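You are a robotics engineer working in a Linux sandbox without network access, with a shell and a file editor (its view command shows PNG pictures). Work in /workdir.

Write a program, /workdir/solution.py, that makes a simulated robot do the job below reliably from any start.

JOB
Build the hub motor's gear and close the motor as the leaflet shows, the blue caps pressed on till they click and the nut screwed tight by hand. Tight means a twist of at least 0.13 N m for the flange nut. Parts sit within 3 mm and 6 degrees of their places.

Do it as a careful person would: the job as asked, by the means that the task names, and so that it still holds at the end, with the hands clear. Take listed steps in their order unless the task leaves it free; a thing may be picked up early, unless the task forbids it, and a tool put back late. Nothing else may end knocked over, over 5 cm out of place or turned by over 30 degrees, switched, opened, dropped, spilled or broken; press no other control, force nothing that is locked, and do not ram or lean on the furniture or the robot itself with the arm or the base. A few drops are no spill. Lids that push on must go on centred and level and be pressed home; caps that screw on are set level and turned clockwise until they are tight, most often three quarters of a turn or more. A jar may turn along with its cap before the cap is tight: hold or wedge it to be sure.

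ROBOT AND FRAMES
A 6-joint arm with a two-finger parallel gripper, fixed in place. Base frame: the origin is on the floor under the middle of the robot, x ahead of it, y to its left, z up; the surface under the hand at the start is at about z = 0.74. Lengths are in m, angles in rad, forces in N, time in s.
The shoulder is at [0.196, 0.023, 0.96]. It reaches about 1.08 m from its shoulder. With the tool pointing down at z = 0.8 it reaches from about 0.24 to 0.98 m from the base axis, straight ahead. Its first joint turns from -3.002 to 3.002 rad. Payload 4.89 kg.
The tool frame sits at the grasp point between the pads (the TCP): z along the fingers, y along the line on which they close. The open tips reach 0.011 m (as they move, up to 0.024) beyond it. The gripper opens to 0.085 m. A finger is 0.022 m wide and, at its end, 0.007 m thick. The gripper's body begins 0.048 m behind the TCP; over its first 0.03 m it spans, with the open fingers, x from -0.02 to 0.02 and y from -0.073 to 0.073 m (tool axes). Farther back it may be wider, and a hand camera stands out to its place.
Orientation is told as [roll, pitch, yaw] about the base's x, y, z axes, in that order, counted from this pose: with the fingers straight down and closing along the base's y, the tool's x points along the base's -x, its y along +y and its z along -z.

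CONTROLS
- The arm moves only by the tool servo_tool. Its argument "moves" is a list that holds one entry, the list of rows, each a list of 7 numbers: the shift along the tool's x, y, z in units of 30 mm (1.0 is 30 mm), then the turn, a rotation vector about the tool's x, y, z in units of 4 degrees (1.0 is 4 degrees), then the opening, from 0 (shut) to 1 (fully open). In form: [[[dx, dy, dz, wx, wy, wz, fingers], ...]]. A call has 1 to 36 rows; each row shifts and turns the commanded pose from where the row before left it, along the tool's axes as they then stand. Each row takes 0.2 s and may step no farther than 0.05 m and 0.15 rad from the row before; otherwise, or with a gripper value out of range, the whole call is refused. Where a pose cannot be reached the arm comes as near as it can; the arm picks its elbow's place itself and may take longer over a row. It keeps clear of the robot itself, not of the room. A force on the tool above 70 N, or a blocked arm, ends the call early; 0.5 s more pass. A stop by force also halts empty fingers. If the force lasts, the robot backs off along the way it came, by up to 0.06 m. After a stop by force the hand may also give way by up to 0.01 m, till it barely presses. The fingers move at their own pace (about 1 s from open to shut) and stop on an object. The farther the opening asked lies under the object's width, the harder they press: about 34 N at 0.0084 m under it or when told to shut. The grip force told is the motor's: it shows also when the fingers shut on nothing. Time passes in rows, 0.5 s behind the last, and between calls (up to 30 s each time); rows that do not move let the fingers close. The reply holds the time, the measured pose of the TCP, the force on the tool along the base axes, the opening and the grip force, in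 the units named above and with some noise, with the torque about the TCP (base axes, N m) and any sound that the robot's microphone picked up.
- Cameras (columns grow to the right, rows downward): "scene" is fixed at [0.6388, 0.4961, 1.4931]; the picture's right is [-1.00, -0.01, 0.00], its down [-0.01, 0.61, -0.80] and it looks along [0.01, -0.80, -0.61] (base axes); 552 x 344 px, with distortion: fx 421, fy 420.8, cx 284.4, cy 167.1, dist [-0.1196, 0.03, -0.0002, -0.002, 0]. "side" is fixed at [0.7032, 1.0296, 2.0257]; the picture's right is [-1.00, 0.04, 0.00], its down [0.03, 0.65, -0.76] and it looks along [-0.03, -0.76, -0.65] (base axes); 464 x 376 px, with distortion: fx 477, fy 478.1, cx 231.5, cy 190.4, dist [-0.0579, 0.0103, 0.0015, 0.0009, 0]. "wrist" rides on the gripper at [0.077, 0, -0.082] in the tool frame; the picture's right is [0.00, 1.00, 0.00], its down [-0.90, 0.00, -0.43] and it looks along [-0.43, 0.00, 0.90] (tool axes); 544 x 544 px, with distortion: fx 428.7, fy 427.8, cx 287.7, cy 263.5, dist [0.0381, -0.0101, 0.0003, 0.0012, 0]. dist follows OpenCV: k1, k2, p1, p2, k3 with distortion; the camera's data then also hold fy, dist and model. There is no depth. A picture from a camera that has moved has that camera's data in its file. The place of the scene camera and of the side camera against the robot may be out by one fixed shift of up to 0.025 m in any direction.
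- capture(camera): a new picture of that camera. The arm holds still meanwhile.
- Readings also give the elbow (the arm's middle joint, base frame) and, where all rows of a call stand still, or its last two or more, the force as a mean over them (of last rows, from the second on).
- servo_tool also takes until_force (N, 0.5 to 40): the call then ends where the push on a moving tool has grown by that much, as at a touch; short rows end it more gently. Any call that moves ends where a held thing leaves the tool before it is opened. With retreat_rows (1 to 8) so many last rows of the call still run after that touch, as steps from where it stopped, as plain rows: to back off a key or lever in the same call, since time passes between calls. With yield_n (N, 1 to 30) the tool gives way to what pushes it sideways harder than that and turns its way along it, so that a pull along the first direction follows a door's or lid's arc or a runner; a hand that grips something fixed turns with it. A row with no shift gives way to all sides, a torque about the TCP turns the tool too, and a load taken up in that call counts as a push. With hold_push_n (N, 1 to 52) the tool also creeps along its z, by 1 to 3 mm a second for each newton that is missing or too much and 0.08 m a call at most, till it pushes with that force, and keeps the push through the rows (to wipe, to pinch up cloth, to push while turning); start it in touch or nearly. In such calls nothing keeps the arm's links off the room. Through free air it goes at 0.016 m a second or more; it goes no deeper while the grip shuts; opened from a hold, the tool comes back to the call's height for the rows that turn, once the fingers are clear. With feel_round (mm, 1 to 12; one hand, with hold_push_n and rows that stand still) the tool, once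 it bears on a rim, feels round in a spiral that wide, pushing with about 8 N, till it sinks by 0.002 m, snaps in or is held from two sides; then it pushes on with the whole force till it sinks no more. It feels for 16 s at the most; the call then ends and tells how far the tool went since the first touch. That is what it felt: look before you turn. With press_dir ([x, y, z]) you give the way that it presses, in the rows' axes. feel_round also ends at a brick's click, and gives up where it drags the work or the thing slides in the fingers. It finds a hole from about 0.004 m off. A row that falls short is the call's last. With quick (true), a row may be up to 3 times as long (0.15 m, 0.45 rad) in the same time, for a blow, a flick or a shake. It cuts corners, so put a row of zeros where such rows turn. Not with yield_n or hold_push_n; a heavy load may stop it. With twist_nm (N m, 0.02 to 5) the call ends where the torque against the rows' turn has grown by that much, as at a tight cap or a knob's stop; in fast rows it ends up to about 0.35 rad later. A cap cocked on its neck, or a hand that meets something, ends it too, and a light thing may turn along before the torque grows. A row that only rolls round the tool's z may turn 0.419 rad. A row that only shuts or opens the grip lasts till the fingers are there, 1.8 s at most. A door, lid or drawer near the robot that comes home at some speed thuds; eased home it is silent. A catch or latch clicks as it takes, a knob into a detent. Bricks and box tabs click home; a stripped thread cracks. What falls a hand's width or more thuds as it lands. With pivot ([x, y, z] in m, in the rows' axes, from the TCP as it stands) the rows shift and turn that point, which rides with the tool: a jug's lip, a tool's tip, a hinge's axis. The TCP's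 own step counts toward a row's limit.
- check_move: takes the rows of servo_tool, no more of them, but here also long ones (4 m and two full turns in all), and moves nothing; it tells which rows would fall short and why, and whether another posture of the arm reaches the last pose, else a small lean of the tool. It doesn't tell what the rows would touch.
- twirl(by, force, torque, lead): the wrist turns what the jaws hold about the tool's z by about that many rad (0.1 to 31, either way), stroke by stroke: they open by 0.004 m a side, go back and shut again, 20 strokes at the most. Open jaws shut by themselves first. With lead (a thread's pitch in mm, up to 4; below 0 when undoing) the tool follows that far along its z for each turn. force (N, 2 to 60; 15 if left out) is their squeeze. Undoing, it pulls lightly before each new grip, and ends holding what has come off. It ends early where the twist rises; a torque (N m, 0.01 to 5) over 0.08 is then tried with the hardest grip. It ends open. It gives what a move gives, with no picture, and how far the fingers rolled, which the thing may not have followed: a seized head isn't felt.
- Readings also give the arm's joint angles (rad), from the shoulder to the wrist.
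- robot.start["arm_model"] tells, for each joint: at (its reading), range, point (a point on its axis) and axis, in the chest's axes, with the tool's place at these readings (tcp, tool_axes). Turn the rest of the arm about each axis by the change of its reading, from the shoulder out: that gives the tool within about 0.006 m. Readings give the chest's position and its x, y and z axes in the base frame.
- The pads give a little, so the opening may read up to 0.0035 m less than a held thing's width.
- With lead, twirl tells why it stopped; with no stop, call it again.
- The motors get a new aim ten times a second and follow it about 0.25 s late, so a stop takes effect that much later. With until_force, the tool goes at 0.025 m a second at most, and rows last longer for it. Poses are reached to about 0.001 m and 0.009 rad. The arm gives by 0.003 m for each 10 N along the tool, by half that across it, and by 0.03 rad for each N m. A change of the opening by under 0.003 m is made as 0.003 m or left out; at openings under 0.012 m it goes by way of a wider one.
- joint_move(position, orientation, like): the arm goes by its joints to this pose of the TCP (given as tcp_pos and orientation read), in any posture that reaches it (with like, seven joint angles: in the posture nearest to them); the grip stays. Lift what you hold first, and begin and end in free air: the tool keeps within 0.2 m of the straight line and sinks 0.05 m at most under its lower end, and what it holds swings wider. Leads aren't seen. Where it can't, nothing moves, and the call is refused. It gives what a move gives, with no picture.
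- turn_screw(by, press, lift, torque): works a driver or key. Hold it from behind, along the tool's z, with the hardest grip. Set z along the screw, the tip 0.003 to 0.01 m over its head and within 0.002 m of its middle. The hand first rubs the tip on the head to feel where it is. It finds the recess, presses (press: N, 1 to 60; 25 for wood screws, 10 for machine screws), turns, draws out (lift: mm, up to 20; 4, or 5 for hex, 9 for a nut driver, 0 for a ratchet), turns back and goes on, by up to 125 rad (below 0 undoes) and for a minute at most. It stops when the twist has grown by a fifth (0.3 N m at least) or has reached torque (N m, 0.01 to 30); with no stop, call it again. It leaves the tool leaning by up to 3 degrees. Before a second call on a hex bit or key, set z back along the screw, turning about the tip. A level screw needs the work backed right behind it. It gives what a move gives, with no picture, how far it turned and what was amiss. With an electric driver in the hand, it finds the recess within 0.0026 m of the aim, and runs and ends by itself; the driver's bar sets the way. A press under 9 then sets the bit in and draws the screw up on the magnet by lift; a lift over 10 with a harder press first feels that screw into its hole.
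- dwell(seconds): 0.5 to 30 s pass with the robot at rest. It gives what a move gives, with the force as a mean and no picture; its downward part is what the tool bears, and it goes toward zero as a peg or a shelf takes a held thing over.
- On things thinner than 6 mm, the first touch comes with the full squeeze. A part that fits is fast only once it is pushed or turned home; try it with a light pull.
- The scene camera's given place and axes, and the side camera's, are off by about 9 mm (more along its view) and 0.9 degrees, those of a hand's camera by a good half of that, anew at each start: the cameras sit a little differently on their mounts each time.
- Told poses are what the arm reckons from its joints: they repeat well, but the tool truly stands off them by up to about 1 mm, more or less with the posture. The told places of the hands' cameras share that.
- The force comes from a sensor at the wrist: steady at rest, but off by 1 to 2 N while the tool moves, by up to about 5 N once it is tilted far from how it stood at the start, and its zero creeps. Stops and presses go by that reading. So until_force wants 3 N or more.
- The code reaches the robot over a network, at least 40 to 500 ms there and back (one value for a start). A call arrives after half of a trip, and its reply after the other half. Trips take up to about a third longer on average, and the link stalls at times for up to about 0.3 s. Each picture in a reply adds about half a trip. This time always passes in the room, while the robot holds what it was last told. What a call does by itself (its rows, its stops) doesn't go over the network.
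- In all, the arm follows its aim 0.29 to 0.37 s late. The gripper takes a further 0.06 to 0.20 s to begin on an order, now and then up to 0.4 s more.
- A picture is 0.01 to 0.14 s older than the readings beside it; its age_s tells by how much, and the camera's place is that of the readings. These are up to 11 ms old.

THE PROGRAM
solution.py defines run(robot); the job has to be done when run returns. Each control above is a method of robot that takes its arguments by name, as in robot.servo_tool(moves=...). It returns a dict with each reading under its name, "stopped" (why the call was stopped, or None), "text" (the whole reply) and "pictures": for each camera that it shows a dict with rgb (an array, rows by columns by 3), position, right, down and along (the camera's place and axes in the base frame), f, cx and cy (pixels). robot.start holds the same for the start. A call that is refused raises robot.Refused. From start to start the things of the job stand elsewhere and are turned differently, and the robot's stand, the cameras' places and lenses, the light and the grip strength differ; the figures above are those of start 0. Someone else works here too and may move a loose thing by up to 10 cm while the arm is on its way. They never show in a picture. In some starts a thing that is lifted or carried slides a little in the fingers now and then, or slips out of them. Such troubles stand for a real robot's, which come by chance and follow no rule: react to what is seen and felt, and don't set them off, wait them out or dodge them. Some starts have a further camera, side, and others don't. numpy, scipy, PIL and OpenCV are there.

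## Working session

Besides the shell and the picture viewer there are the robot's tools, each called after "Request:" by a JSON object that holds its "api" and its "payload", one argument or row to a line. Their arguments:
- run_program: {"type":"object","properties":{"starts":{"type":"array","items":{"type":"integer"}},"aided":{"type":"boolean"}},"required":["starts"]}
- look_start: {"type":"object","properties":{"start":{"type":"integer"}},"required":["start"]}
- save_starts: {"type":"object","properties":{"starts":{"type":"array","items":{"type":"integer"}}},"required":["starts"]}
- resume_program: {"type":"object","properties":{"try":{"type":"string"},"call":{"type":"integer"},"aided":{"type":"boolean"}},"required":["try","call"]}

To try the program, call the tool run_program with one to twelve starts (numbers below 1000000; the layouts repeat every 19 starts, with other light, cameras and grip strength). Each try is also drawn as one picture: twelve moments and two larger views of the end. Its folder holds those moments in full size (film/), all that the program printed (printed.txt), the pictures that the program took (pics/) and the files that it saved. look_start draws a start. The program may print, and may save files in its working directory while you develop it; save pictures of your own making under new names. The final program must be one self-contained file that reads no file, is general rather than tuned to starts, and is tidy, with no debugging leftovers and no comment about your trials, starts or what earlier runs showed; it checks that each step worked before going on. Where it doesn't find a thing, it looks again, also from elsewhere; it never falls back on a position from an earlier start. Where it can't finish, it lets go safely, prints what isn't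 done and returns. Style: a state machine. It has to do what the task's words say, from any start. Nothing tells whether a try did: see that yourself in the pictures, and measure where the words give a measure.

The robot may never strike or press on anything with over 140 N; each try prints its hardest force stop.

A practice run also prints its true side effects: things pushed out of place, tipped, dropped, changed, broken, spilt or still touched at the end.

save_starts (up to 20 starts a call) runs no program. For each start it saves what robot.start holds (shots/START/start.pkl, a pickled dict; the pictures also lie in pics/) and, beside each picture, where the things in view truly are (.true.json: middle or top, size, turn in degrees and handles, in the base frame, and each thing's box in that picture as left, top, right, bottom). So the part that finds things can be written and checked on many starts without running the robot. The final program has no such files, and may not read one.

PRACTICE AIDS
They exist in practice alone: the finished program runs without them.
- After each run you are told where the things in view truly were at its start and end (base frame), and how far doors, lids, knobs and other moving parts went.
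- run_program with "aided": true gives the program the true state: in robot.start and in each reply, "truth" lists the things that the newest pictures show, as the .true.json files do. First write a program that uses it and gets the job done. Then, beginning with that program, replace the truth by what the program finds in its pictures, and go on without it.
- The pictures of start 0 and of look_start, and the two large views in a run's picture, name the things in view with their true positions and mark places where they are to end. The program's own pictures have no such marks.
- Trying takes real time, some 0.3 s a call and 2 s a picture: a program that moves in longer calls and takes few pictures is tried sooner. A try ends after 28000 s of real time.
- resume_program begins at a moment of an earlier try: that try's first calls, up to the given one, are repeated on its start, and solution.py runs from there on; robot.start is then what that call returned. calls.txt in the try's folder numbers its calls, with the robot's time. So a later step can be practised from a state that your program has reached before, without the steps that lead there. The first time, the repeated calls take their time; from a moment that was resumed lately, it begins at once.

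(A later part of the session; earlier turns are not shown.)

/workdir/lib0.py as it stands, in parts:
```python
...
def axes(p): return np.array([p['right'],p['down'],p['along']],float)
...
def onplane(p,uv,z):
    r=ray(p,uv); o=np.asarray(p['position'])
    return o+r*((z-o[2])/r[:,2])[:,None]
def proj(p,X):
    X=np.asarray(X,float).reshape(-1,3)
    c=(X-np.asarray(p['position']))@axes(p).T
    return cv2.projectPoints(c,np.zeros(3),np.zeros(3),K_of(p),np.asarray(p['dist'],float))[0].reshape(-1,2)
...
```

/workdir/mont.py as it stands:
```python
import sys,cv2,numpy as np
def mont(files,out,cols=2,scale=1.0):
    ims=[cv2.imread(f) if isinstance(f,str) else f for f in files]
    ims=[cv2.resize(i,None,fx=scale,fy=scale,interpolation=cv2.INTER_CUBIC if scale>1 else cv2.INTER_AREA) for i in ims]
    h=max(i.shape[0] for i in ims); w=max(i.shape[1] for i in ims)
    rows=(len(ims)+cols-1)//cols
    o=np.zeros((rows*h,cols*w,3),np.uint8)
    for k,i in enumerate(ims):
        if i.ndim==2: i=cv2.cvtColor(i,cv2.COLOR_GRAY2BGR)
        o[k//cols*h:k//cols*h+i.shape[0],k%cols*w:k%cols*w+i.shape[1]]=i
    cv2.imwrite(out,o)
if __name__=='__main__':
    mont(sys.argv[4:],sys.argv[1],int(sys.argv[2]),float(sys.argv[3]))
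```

Request:
{"api": "run_program", "payload": {
  "starts": [0],
  "aided": true
}}

```text
start 0: the program ran to its end; ended at 251 s after 162 calls; force stops 0; side effects: none; picture: runs/005_start0/film.png
truly, at the start (base frame, m): planet carrier middle [0.828, -0.262, 0.754], turned -133.0 degrees; sun gear middle [0.778, -0.194, 0.751], turned -133.0 degrees; planet gear middle [0.918, -0.157, 0.746], turned -8.0 degrees; planet gear middle [0.837, -0.106, 0.746], turned 93.0 degrees; planet gear middle [0.979, -0.183, 0.746], turned -134.0 degrees; ring gear middle [0.53, -0.396, 0.746], turned -105.0 degrees; motor cover middle [0.453, -0.585, 0.763], turned 96.0 degrees; axle spacer middle [0.536, -0.203, 0.746], turned -176.0 degrees; pin cap middle [0.74, -0.049, 0.745], turned 153.0 degrees; pin cap middle [0.625, -0.114, 0.745], turned -104.0 degrees; pin cap middle [0.756, -0.147, 0.745], turned 61.0 degrees; flange nut middle [0.583, -0.296, 0.747], turned -107.0 degrees
truly, at the end (base frame, m): planet carrier middle [0.828, -0.262, 0.754], turned -133.0 degrees; sun gear middle [0.852, -0.163, 0.751], turned -130.0 degrees; planet gear middle [0.918, -0.157, 0.746], turned -8.0 degrees; planet gear middle [0.837, -0.106, 0.746], turned 93.0 degrees; planet gear middle [0.979, -0.183, 0.746], turned -134.0 degrees; ring gear middle [0.53, -0.396, 0.746], turned -105.0 degrees; motor cover middle [0.453, -0.585, 0.763], turned 96.0 degrees; axle spacer middle [0.536, -0.203, 0.746], turned -176.0 degrees; pin cap middle [0.74, -0.049, 0.745], turned 153.0 degrees; pin cap middle [0.625, -0.114, 0.745], turned -104.0 degrees; pin cap middle [0.756, -0.147, 0.745], turned 61.0 degrees; flange nut middle [0.583, -0.296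, 0.747], turned -107.0 degrees
.1699, 0.751] [-0.1, 0.1, 1.1]
stopped stopped in row 18: the force on the tool changed by as much as was asked; the commanded pose now lies on the row's line, as far along as the tool got
0.7 [0.6603, -0.1706, 0.7593] 0.0591 [-0.1, -0.1, 1.1] stopped in row 18: the force on the tool changed by as much as was asked; the commanded pose now lies on the row's line, as far along as the tool got 85.5
   [0.6603, -0.1706, 0.7594] [-0.3, 0.3, 0.9]
stopped stopped in row 17: the force on the tool changed by as much as was asked; the commanded pose now lies on the row's line, as far along as the tool got
0.45 [0.6602, -0.1701, 0.763] 0.0384 [0.1, 0.2, 1.0] stopped in row 17: the force on the tool changed by as much as was asked; the commanded pose now lies on the row's line, as far along as the tool got 96.4
   [0.6602, -0.17, 0.763] [0.1, 0.1, 0.9]
stopped stopped in row 15: the force on the tool changed by as much as was asked; the commanded pose now lies on the row's line, as far along as the tool got
0.25 [0.6602, -0.1699, 0.7644] 0.0212 [0.7, 0.4, 1.0] stopped in row 15: the force on the tool changed by as much as was asked; the commanded pose now lies on the row's line, as far along as the tool got 107.0
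   [0.6602, -0.1699, 0.7644] [0.6, 0.5, 1.0]
stopped stopped in row 16: the force on the tool changed by as much as was asked; the commanded pose now lies on the row's line, as far along as the tool got
0.15 [0.6593, -0.1699, 0.7646] 0.0124 [0.0, 0.5, 1.3] stopped in row 16: the force on the tool changed by as much as was asked; the commanded pose now lies on the row's line, as far along as the tool got 117.7
   [0.6593, -0.1699, 0.7646] [-0.3, 0.5, 0.8]
stopped stopped in row 16: the force on the tool changed by as much as was asked; the commanded pose now lies on the row's line, as far along as the tool got
0.0 [0.6605, -0.1698, 0.7642] 0.0 [0.2, 0.3, 1.4] stopped in row 16: the force on the tool changed by as much as was asked; the commanded pose now lies on the row's line, as far along as the tool got 128.7
   [0.6605, -0.1698, 0.7642] [0.3, 0.4, 1.1]
clock: 130.4
tcp_pos: [0.6605, -0.1698, 0.7642]
orientation: [0.0, 0.004, -0.786]
contact_force: [0.3, 0.4, 1.1]
mean force: [0.23, 0.26, 1.25]
ft_torque: [-0.05, 0.04, 0.02]
gripper_width: 0.0
grip_force: 24.2
joint angles: [-0.492, 0.637, 0.0, 1.787, 2.421, 1.569, 0.293]
elbow: [0.286, -0.113, 1.3019]
chest position: [0.0001, -0.0001, 0.9602]
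chest axes: [[1.0, 0.0, 0.0], [0.0, 1.0, 0.0], [0.0, 0.0, 1.0]]
```

```bash
cd /workdir; head -18 runs/005_start0/printed.txt | cut -c1-200; cat > m2.py <<'EOF'
from lib0 import *
from mont import mont
from scipy.optimize import least_squares
sh=pickle.load(open('runs/005_start0/shots.pkl','rb'))
def dots(c):
    im=c['rgb'].astype(np.float32); im=cv2.GaussianBlur(im,(0,0),0.8)
    s=im.sum(2)+30
    m=((im[...,0]-im[...,1])/s>0.13)&((im[...,0]-im[...,2])/s>0.2)
    n,l,st,ce=cv2.connectedComponentsWithStats(m.astype(np.uint8))
    return np.array([ce[i] for i in range(1,n) if 25<st[i,4]<400 and st[i,4]>0.6*st[i,2]*st[i,3]])
obs=[]
for i in range(10):
    c=sh[i][1]['pictures']['wrist']; d=dots(c)
    w=onplane(c,d,0.805); k=np.linalg.norm(w[:,:2]-[0.687,-0.332],axis=1)<0.055
    obs.append((c,d[k]))
def fix(c,h):
    c=dict(c); A=axes(c); c['position']=c['position']+h[:3]@A
    A=Rot.from_rotvec(h[3:]).as_matrix()@A; c['right'],c['down'],c['along']=A; return c
def res(x,show=False):
    out=[]
    a=x[4]+np.arange(12)*np.pi/6
    P=np.c_[x[0]+x[3]*np.cos(a),x[1]+x[3]*np.sin(a),np.full(12,x[2])]
    for c,d in obs:
        q=proj(fix(c,x[5:]),P); j=np.linalg.norm(d[:,None]-q[None],axis=2).argmin(1)
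        out.append((d-q[j]).ravel())
        if show: print(len(d),(d-q[j]).mean(0).round(2),(d-q[j]).std(0).round(2))
    out.append(x[5:8]/0.004*0.3); out.append(x[8:]/0.006*0.3)
    return np.concatenate(out)
if __name__=='__main__':
    best=least_squares(res,np.load('x1.npy'),loss='soft_l1',x_scale=0.01)
    print(best.x.round(5),np.std(best.fun)); res(best.x,True)
    np.save('x2.npy',best.x)
    ims=[]
    for s in sh[16:]:
        im=s[1]['pictures']['wrist']['rgb'][:,:,::-1]
        ims.append((255*(im[100:420,130:450]/255.)**0.6).astype(np.uint8))
    mont(ims,'v/a.png',4,1.4)
EOF
python3 m2.py
```

```text
zero [0.5999, -0.1995, 0.9501] [0.0, 0.002, -0.785] 48.8
zero [0.5999, -0.1995, 0.9501] [0.0, 0.002, -0.785] 49.9
zero [0.5999, -0.1995, 0.9501] [0.0, 0.002, -0.785] 50.9
zero [0.5999, -0.1995, 0.9501] [0.0, 0.002, -0.785] 52.0
.3mm [0.5999, -0.1995, 0.9501] [0.0, 0.002, -0.785] 53.1
.3mm [0.6, -0.1995, 0.9493] [0.0, 0.002, -0.785] 54.3
.3mm [0.6, -0.1995, 0.9493] [0.0, 0.002, -0.785] 55.4
.3mm [0.6, -0.1995, 0.9493] [0.0, 0.002, -0.785] 56.5
big [0.5052, -0.1036, 0.949] [0.001, -0.002, -0.785] 58.0
big [0.5998, -0.1994, 0.949] [0.0, 0.006, -0.786] 59.5
big [0.5044, -0.1041, 0.9492] [0.002, -0.002, -0.785] 61.0
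big [0.6, -0.1999, 0.9489] [0.0, 0.005, -0.785] 62.5
zero [0.6, -0.1996, 0.9486] [0.0, 0.002, -0.785] 64.0
stopped stopped in row 22: the force on the tool changed by as much as was asked; the commanded pose now lies on the row's line, as far along as the tool got
1 [0.6601, -0.1699, 0.751] 0.0851 [0.3, -0.3, 1.6] stopped in row 22: the force on the tool changed by as much as was asked; the commanded pose now lies on the row's line, as far along as the tool got
   [0.6601, -0.1699, 0.751] [-0.1, 0.1, 1.1]
stopped stopped in row 18: the force on the tool changed by as much as was asked; the commanded pose now lies on the row's line, as far along as the tool got
0.7 [0.6603, -0.1706, 0.7593] 0.0591 [-0.1, -0.1, 1.1] stopped in row 18: the force on the tool changed by as much as was asked; the commanded pose now lies on the row's line, as far along as the tool
[ 6.8692e-01 -3.3261e-01  8.0583e-01  3.5930e-02  1.4900e-03 -2.0000e-05
  1.5600e-03 -1.0620e-02  2.5300e-03 -4.3200e-03 -3.6500e-03] 0.28628282595366067
12 [ 0.09 -0.04] [0.42 0.1 ]
12 [ 0.08 -0.03] [0.07 0.07]
10 [-0.03 -0.01] [0.5  0.32]
11 [-0.06  0.28] [0.12 0.08]
11 [-0.04 -0.46] [0.06 0.09]
12 [0.   0.08] [0.09 0.07]
11 [-0.05  0.01] [0.08 0.11]
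12 [-0.24  0.19] [0.26 0.09]
12 [ 0.04 -0.03] [0.07 0.08]
12 [ 0.14 -0.03] [0.7  0.09]
```

View /workdir/v/a.png

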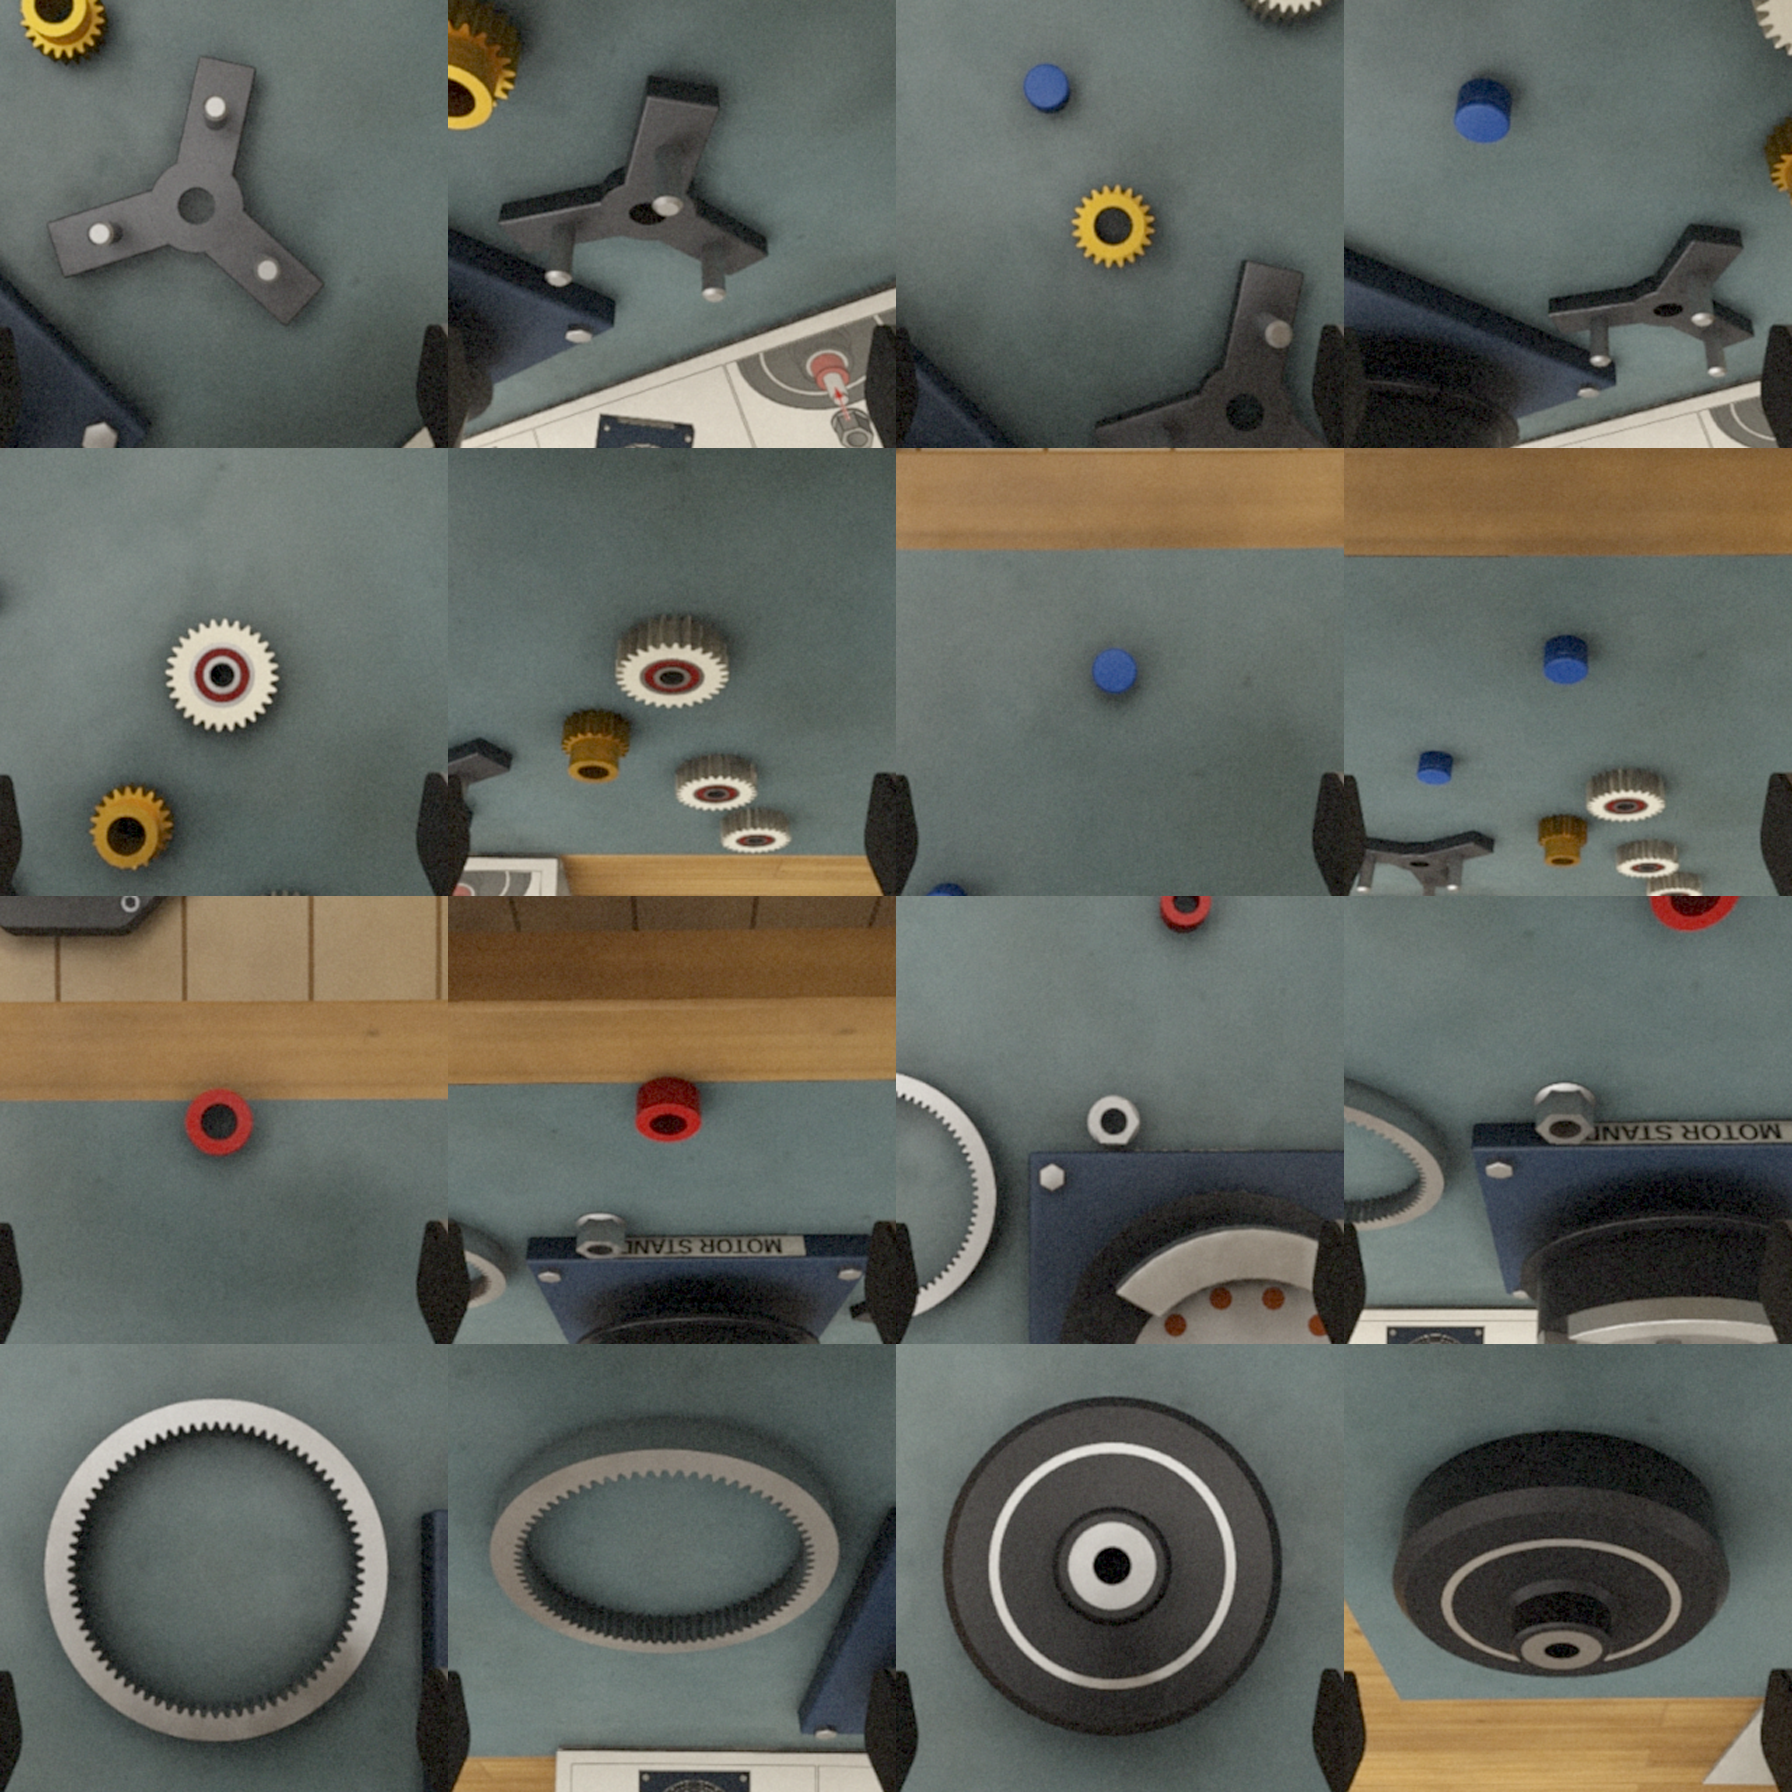

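```bash
cd /workdir; cat > m3.py <<'EOF'
from m2 import *
x=np.load('x2.npy'); h=x[5:]
C=[fix(s[1]['pictures']['wrist'],h) for s in sh]
def sample(c,P):
    uv=proj(c,P.reshape(-1,3)).astype(np.float32).reshape(P.shape[:-1]+(2,))
    return cv2.remap(c['rgb'],uv[...,0],uv[...,1],cv2.INTER_CUBIC)
def ortho(c,cen,z,half,res=0.0002):
    g=np.arange(-half,half+1e-9,res)
    X,Y=np.meshgrid(cen[0]+g,cen[1]-g)
    return sample(c,np.dstack([X,Y,np.full_like(X,z)]))
def vert(c,cen,z0,z1,half,res=0.0002):
    d=np.array(cen[:2])-c['position'][:2]; d/=np.linalg.norm(d); l=np.array([d[1],-d[0]])
    g=np.arange(-half,half+1e-9,res); zz=np.arange(z1,z0-1e-9,-res)
    G,Z=np.meshgrid(g,zz)
    return sample(c,np.dstack([cen[0]+G*l[0],cen[1]+G*l[1],Z]))
def gam(im,g=0.6): return (255*(im[:,:,::-1]/255.)**g).astype(np.uint8)
def grid(im,res,x0,y0,step=0.005,sy=-1):
    im=im.copy(); H,W=im.shape[:2]
    for i in range(W):
        v=x0+i*res
        if abs(v/step-round(v/step))<1e-3:
            cv2.line(im,(i,H-8),(i,H),(0,255,255),1)
            if round(v/step)%2==0: cv2.putText(im,'%d'%round(v*1000),(i-8,H-10),0,0.35,(0,255,255),1)
    for j in range(H):
        v=y0+sy*j*res
        if abs(v/step-round(v/step))<1e-3:
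            im[j,::6]=(0,255,255); cv2.putText(im,'%d'%round(v*1000),(0,j),0,0.35,(0,255,255),1)
    return im
if __name__=='__main__':
    m=x[:2]
    # height of things by matching the rectified views
    def sweep(cs,cen,r0,r1,zs):
        out=[]
        a=np.linspace(0,2*np.pi,180,endpoint=False); r=np.arange(r0,r1,0.0002)
        A,Rr=np.meshgrid(a,r)
        for z in zs:
            P=np.dstack([cen[0]+Rr*np.cos(A),cen[1]+Rr*np.sin(A),np.full_like(A,z)])
            g=np.array([np.gradient(np.log(sample(c,P).astype(float).sum(2)+30),axis=0) for c in cs])
            out.append((g.mean(0)**2).mean())
        return zs[int(np.argmax(out))]
    zr=sweep(C[:10],m,0.054,0.063,np.arange(0.805,0.825,0.0002)); print('rim z',zr)
    zt=sweep(C[:10],m,0.003,0.008,np.arange(0.87,0.92,0.0002)); print('axle z',zt)
    a=grid(gam(ortho(C[1],m,zr,0.08)),0.0002,-0.08,0.08)
    b=grid(gam(vert(C[2],m,0.74,0.90,0.08)),0.0002,-0.08,0.90)
    mont([a,b],'v/a.png',2)
    ang=np.radians(np.arange(0,360,0.25))
    for rr in (0.046,0.05,0.054):
        v=sample(C[1],np.c_[m[0]+rr*np.cos(ang),m[1]+rr*np.sin(ang),np.full(len(ang),zr)][None])[0].sum(1)
        d=(v<0.5*(np.percentile(v,5)+np.percentile(v,40))).astype(int)
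        print(rr,np.degrees(ang[np.nonzero(np.diff(d))[0]]))
    r=np.arange(0,0.07,0.0005); A,Rr=np.meshgrid(ang,r)
    print([(round(a*1000,1),int(b)) for a,b in zip(r,np.median(sample(C[1],np.dstack([m[0]+Rr*np.cos(A),m[1]+Rr*np.sin(A),np.full_like(A,zr)])).mean(2),axis=1))][76:124])
EOF
python3 m3.py | sed 's/np.float64//g'
```

```text
rim z 0.814399999999999
axle z 0.8891999999999979
0.046 [ 61.75  88.5  181.5  208.25 301.25 328.5 ]
0.05 [ 62.75  87.25 182.5  207.   302.5  327.25]
0.054 [ 63.75  86.5  183.5  206.25 303.5  326.25]
[((38.0), 131), ((38.5), 135), ((39.0), 146), ((39.5), 145), ((40.0), 140), ((40.5), 137), ((41.0), 136), ((41.5), 134), ((42.0), 122), ((42.5), 103), ((43.0), 77), ((43.5), 71), ((44.0), 105), ((44.5), 143), ((45.0), 159), ((45.5), 161), ((46.0), 159), ((46.5), 159), ((47.0), 158), ((47.5), 159), ((48.0), 159), ((48.5), 158), ((49.0), 158), ((49.5), 158), ((50.0), 159), ((50.5), 159), ((51.0), 160), ((51.5), 160), ((52.0), 160), ((52.5), 160), ((53.0), 161), ((53.5), 160), ((54.0), 158), ((54.5), 158), ((55.0), 159), ((55.5), 160), ((56.0), 160), ((56.5), 160), ((57.0), 161), ((57.5), 162), ((58.0), 164), ((58.5), 164), ((59.0), 167), ((59.5), 166), ((60.0), 148), ((60.5), 105), ((61.0), 54), ((61.5), 25)]
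```

View /workdir/v/a.png

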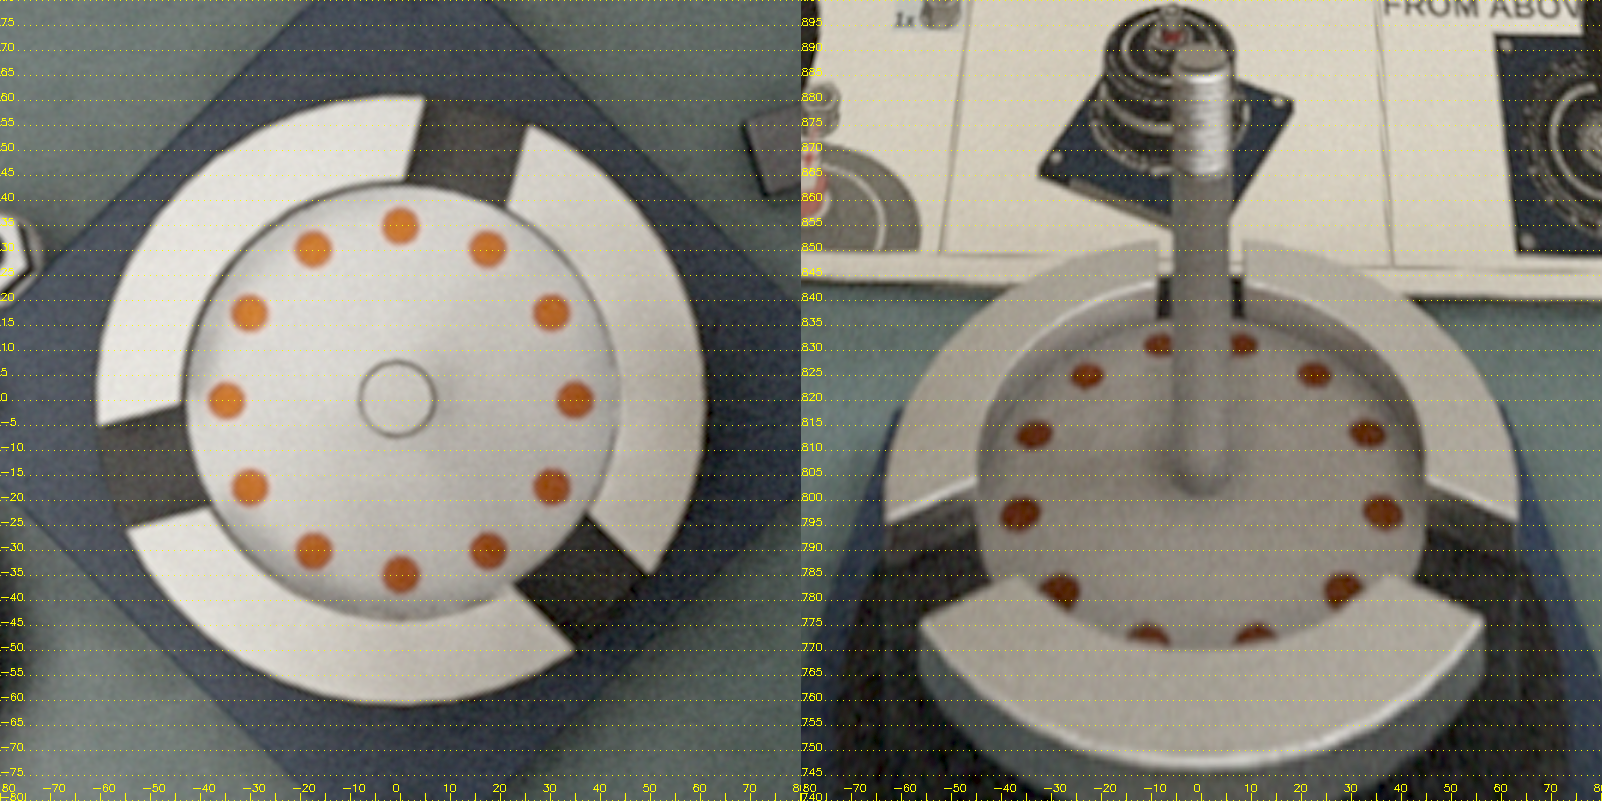

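```bash
cd /workdir; cat > m4.py <<'EOF'
from m3 import *
from scipy.optimize import minimize
def polar(c,cen,z,r,n=720):
    a=np.linspace(0,2*np.pi,n,endpoint=False); A,Rr=np.meshgrid(a,r)
    return sample(c,np.dstack([cen[0]+Rr*np.cos(A),cen[1]+Rr*np.sin(A),np.full_like(A,z)])).astype(float)
def centre(c,cen,z,r0,r1):
    r=np.arange(r0,r1,0.0002)
    f=lambda v:-(np.gradient(np.sqrt(polar(c,np.array(cen)+v*0.001,z,r,120)+5).mean(1),axis=0)**2).sum()
    b=minimize(f,[0,0],method='Nelder-Mead',options=dict(initial_simplex=[[0,0],[.7,0],[0,.7]],xatol=0.02))
    return np.array(cen)+b.x*0.001
def prof(c,cen,z,r1,r0=0,st=0.0005):
    r=np.arange(r0,r1,st); p=polar(c,cen,z,r).mean(1)
    print('  ',' '.join('%g:%d/%d'%(round(a*1000,1),b[0],b[2]) for a,b in zip(r,p)))
def teeth(c,cen,z,r0,r1):
    p=polar(c,cen,z,np.arange(r0,r1,0.0002),1440).sum(2).mean(0); F=np.abs(np.fft.rfft(p)); F[:10]=0; return F.argmax()
if __name__=='__main__':
  T=[('car',(0.828,-0.262),0.749,0.003,0.009),('sun',(0.778,-0.194),0.762,0.003,0.009),('pl',(0.837,-0.106),0.752,0.002,0.01),('cap',(0.74,-0.049),0.7505,0.005,0.009),('sp',(0.536,-0.203),0.752,0.003,0.013),('nut',(0.583,-0.296),0.754,0.003,0.009),('ring',(0.53,-0.396),0.753,0.052,0.06),('cov',(0.453,-0.585),0.785,0.003,0.016)]
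  ims=[]
  for k,(n,cen,z,r0,r1) in enumerate(T):
    c=C[16+2*k]; ce=centre(c,cen,z,r0,r1); print(n,ce.round(4))
    if n=='ring': prof(c,ce,z,0.059,0.043); print(teeth(c,ce,z,0.045,0.048))
    elif n=='cov': prof(c,ce,z,0.02); prof(c,ce,0.768,0.045,0.035)
    else: prof(c,ce,z,0.019 if n in('car','pl') else 0.014)
    if n=='pl': print(teeth(c,ce,z,0.015,0.017))
    if n=='sun': print(teeth(c,ce,0.752,0.010,0.012))
    if n=='car': ims.append(grid(gam(ortho(c,ce,z,0.06)),0.0002,-0.06,0.06)); 
    if n=='cov': ims.append(grid(gam(vert(C[17+2*k],ce,0.70,0.82,0.06),0.5),0.0002,-0.06,0.82))
    if n in('nut',): ims.append(grid(gam(ortho(c,ce,z,0.015,0.00005)),0.00005,-0.015,0.015))
    if n in('sun','nut','cap'):
        cc=C[17+2*k]; 
        if n=='sun': ce=centre(C[20],(0.852,-0.163),z,r0,r1); cc=C[21]
        ims.append(grid(gam(vert(cc,ce,0.725,0.775,0.025,0.0001),0.5),0.0001,-0.025,0.775)); print('elev',np.degrees(np.arctan2(cc['position'][2]-0.75,np.linalg.norm(cc['position'][:2]-ce))))
  mont(ims,'v/a.png',3)
EOF
python3 m4.py
```

```text
car [ 0.8284 -0.2618]
   0:55/54 0.5:56/54 1:55/52 1.5:51/50 2:48/47 2.5:49/48 3:48/47 3.5:47/45 4:48/46 4.5:48/46 5:48/46 5.5:48/46 6:47/46 6.5:48/46 7:48/46 7.5:48/46 8:46/45 8.5:47/45 9:48/46 9.5:48/46 10:49/47 10.5:48/46 11:48/45 11.5:48/46 12:47/45 12.5:47/45 13:47/45 13.5:49/47 14:51/49 14.5:50/49 15:50/49 15.5:49/48 16:49/48 16.5:49/48 17:48/48 17.5:49/48 18:49/49 18.5:49/49
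sun [ 0.7789 -0.1946]
   0:21/21 0.5:19/18 1:20/18 1.5:19/17 2:18/16 2.5:17/16 3:16/15 3.5:15/13 4:14/13 4.5:13/12 5:13/6 5.5:22/0 6:79/7 6.5:156/33 7:185/32 7.5:186/24 8:185/22 8.5:185/22 9:186/24 9.5:181/25 10:166/22 10.5:143/20 11:117/19 11.5:99/22 12:87/29 12.5:70/34 13:49/33 13.5:39/36
20
elev 28.090245348665587
pl [ 0.8382 -0.106 ]
   0:7/6 0.5:6/5 1:5/5 1.5:4/4 2:2/3 2.5:4/4 3:3/3 3.5:9/5 4:60/51 4.5:123/110 5:148/132 5.5:147/125 6:112/81 6.5:70/25 7:62/7 7.5:68/8 8:65/8 8.5:62/14 9:96/62 9.5:143/119 10:154/134 10.5:159/135 11:185/152 11.5:200/162 12:201/160 12.5:201/159 13:201/159 13.5:201/159 14:201/159 14.5:201/159 15:202/160 15.5:199/159 16:177/141 16.5:143/112 17:118/93 17.5:102/83 18:83/70 18.5:56/49
28
cap [ 0.7408 -0.0493]
   0:16/94 0.5:19/95 1:22/98 1.5:21/97 2:20/96 2.5:21/97 3:21/97 3.5:21/97 4:20/96 4.5:21/97 5:21/98 5.5:22/98 6:22/97 6.5:21/89 7:17/69 7.5:22/52 8:30/42 8.5:32/37 9:34/37 9.5:35/38 10:37/40 10.5:39/42 11:40/44 11.5:41/45 12:43/47 12.5:44/48 13:46/50 13.5:47/51
elev 35.18692214493309
sp [ 0.5371 -0.2035]
   0:8/8 0.5:11/10 1:10/9 1.5:10/9 2:10/11 2.5:10/11 3:10/10 3.5:10/10 4:9/9 4.5:9/9 5:12/7 5.5:23/4 6:57/7 6.5:98/16 7:118/17 7.5:123/15 8:124/14 8.5:124/13 9:124/14 9.5:124/14 10:118/15 10.5:100/16 11:75/21 11.5:54/26 12:46/29 12.5:46/31 13:47/32 13.5:50/34
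nut [ 0.5839 -0.2962]
   0:9/11 0.5:9/10 1:9/9 1.5:9/9 2:9/9 2.5:9/10 3:9/10 3.5:10/10 4:9/9 4.5:8/7 5:8/5 5.5:31/25 6:80/71 6.5:129/117 7:152/139 7.5:155/141 8:153/139 8.5:152/138 9:151/137 9.5:145/131 10:130/118 10.5:110/99 11:85/78 11.5:57/53 12:37/36 12.5:31/33 13:32/35 13.5:33/37
elev 35.311089662319006
ring [ 0.5305 -0.3965]
   43:16/18 43.5:14/15 44:12/13 44.5:11/12 45:10/11 45.5:11/11 46:25/23 46.5:47/43 47:63/57 47.5:74/66 48:90/80 48.5:114/101 49:130/116 49.5:132/117 50:131/117 50.5:131/116 51:131/116 51.5:131/116 52:131/116 52.5:131/116 53:131/117 53.5:132/117 54:132/117 54.5:132/118 55:132/119 55.5:109/100 56:56/53 56.5:33/35 57:35/38 57.5:35/40 58:36/41 58.5:37/41
76
cov [ 0.4532 -0.5859]
   0:0/0 0.5:0/0 1:1/1 1.5:2/2 2:1/2 2.5:1/2 3:1/1 3.5:0/1 4:1/1 4.5:1/2 5:1/1 5.5:2/1 6:53/46 6.5:128/117 7:162/149 7.5:161/147 8:161/146 8.5:161/147 9:161/147 9.5:161/147 10:161/147 10.5:162/147 11:162/148 11.5:162/148 12:162/148 12.5:161/147 13:162/148 13.5:155/142 14:103/93 14.5:39/33 15:26/22 15.5:29/25 16:28/25 16.5:27/24 17:19/16 17.5:11/9 18:8/6 18.5:6/5 19:10/9 19.5:20/18
   35:29/25 35.5:29/26 36:28/25 36.5:29/25 37:29/25 37.5:29/25 38:29/26 38.5:28/25 39:28/23 39.5:65/57 40:136/125 40.5:175/161 41:178/163 41.5:176/160 42:178/162 42.5:172/158 43:124/113 43.5:54/46 44:26/21 44.5:28/25
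```

View /workdir/v/a.png

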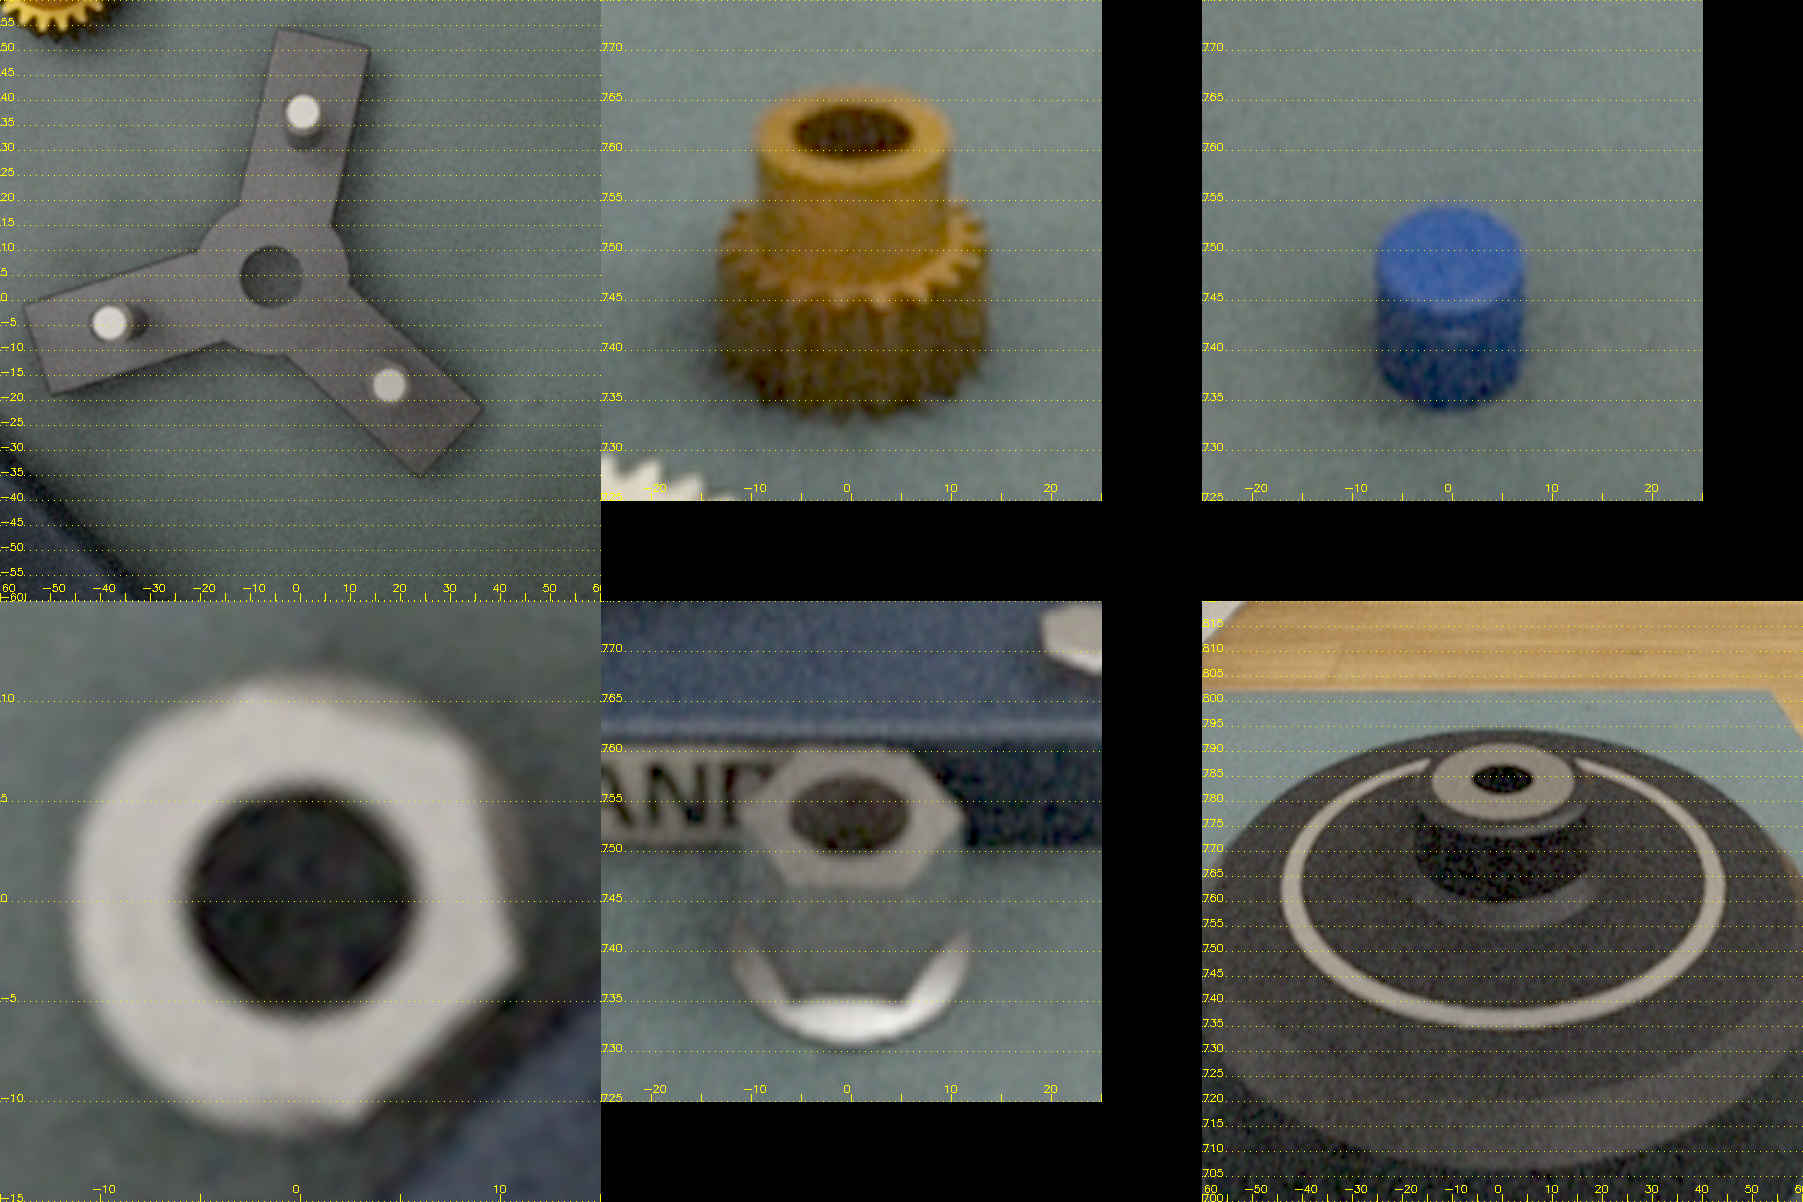

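```bash
cd /workdir; cat > lib1.py <<'EOF'
import numpy as np, cv2, pickle, math
from scipy.spatial.transform import Rotation as Rot
R0=np.diag([-1.,1.,-1.])
def rot(yaw,pitch=0.): return Rot.from_euler('xyz',[0,pitch,yaw]).as_matrix()@R0
def wrap(a,per=2*np.pi): return (a+per/2)%per-per/2
def tip(w): return float(np.interp(w,[0,.012,.021,.038,.059,.085],[.0242,.0246,.0244,.023,.0193,.011]))
def U(a): return np.array([np.cos(a),np.sin(a)])
class Arm:
    def __init__(s,robot):
        s.r=robot; s.last=robot.start; s.shots=[]
        s.grip=1.0 if robot.start.get('grip_force',0)<3 else 0.
        if 'tcp_pos' not in s.last: s.hold()
    @property
    def p(s): return np.array(s.last['tcp_pos'],float)
    @property
    def R(s): return Rot.from_euler('xyz',s.last['orientation']).as_matrix()@R0
    @property
    def yaw(s):
        q=s.last['joint angles']; g=q[0]-q[6]
        return g+wrap(s.last['orientation'][2]-g)
    def servo(s,rows,**k):
        while rows:
            s.last=s.r.servo_tool(moves=[[[float(x) for x in r] for r in rows[:36]]],**k); rows=rows[36:]
            if s.last['stopped']: break
        return s.last
    def hold(s,n=2,**k): return s.servo([[0,0,0,0,0,0,s.grip]]*n,**k)
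    def jaws(s,w):
        s.grip=min(1,max(0,w/0.085)); return s.hold(3)
    def go(s,p,yaw=None,pitch=0.,step=0.04,settle=1,**k):
        p=np.asarray(p,float); p0=s.p; y0=s.yaw; pi0=s.last['orientation'][1]; r0=s.last['orientation'][0]
        if yaw is None: yaw=y0
        n=max(1,int(math.ceil(max(np.linalg.norm(p-p0)/step,math.hypot(yaw-y0,pitch-pi0)/0.13))))
        rows=[];Ra=s.R
        for i in range(1,n+1):
            t=i/n; Rb=Rot.from_euler('xyz',[r0*(1-t),pi0+(pitch-pi0)*t,y0+(yaw-y0)*t]).as_matrix()@R0
            rows.append(list(Ra.T@(p-p0)/n/0.03)+list(Rot.from_matrix(Ra.T@Rb).as_rotvec()/np.radians(4))+[s.grip]); Ra=Rb
        return s.servo(rows+[[0,0,0,0,0,0,s.grip]]*settle,**k)
    def down(s,d,step=0.003,**k):
        n=max(1,int(math.ceil(abs(d)/step)))
        return s.servo([list(s.R.T@[0,0,-d/n/0.03])+[0,0,0,s.grip]]*n,**k)
    def cap(s,tag):
        r=s.r.capture(camera='wrist'); s.shots.append((tag,r,s.last)); return r
    def say(s,t):
        l=s.last; extra=[x for x in l['text'].split('\n') if not x.startswith(('clock','tcp_pos','orientation','contact_force','ft_t','gripper_w','grip_f','joint','elbow','chest','mean force'))]
        print(t,l['clock'],l['tcp_pos'],l['orientation'],'F',l['contact_force'],'T',l['ft_torque'],'w',l['gripper_width'],l['grip_force'],[e[:110] for e in extra])
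    def save(s): pickle.dump(s.shots,open('shots.pkl','wb'))
M=np.array([0.6869,-0.3326]); NOTCH=np.radians(-45)
def pick(a,xy,yaw,w,ztip,op=None,tag=''):
    a.jaws(op or w+0.016)
    a.go([a.p[0],a.p[1],max(0.95,a.p[2])]); a.go([*xy,0.95],yaw); a.go([*xy,0.82],yaw); a.cap(tag+'_over')
    z=ztip+tip(w)
    a.go([*xy,z+0.02],yaw); a.go([*xy,z],yaw,until_force=6); a.say('at part')
    a.jaws(0); a.say('gripped'); a.cap(tag+'_grip')
    a.go([*xy,0.81],yaw,step=0.02); a.say('lifted'); a.cap(tag+'_lift')
    a.go([*xy,0.95],yaw)
    return z
def put(a,xy,yaw,zentry,zseat,tag=''):
    a.go([*xy,max(0.95,zentry+0.02)],yaw); a.go([*xy,zentry+0.006],yaw,step=0.02);a.go([*xy,zentry+0.005],yaw); a.say('above'); a.cap(tag+'_above')
    a.down(0.011,step=0.002,until_force=4); a.say('entry %.4f'%zentry)
    if a.last['stopped']:
        a.hold(5,hold_push_n=8,feel_round=3); a.say('feel'); print(a.last['text'])
    a.down(a.p[2]-zseat+0.003,until_force=8); a.say('seat %.4f'%zseat); a.cap(tag+'_seat')
EOF
cat lib1.py > solution.py; cat >> solution.py <<'EOF'
def run(robot):
    a=Arm(robot)
    a.go([0.6,-0.2,0.95],-0.8)
    for i in range(6):
        a.servo([[0.01,0,0,0,0,0,1]]); c=a.cap('tiny')['pictures']['wrist']; print(a.last['tcp_pos'],c['position'],c['along'])
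    # carrier: arms at 77, 197, 317
    c=np.array([0.8226,-0.2571]); arm=np.radians(-41.5)
    z=pick(a,c+0.028*U(arm),arm,0.018,0.742,tag='car')
    put(a,M+0.028*U(NOTCH),NOTCH,z-0.74+0.889,z-0.74+0.8055,'car')
    a.jaws(0.024); a.say('open'); a.go([*a.p[:2],0.95]); a.cap('car_done')
    t=[t for t in a.shots[-1][1]['truth'] if t['name']=='planet carrier']; print(t)
    z=pick(a,[0.7787,-0.1945],NOTCH,0.019,0.7535,op=0.04,tag='sun')
    put(a,M,NOTCH+np.radians(30),z-0.74+0.889,z-0.74+0.8145,'sun')
    a.jaws(0.026); a.say('open'); a.go([*a.p[:2],0.95]); a.cap('sun_done')
    a.save()
EOF
```

```text
(no output)
```

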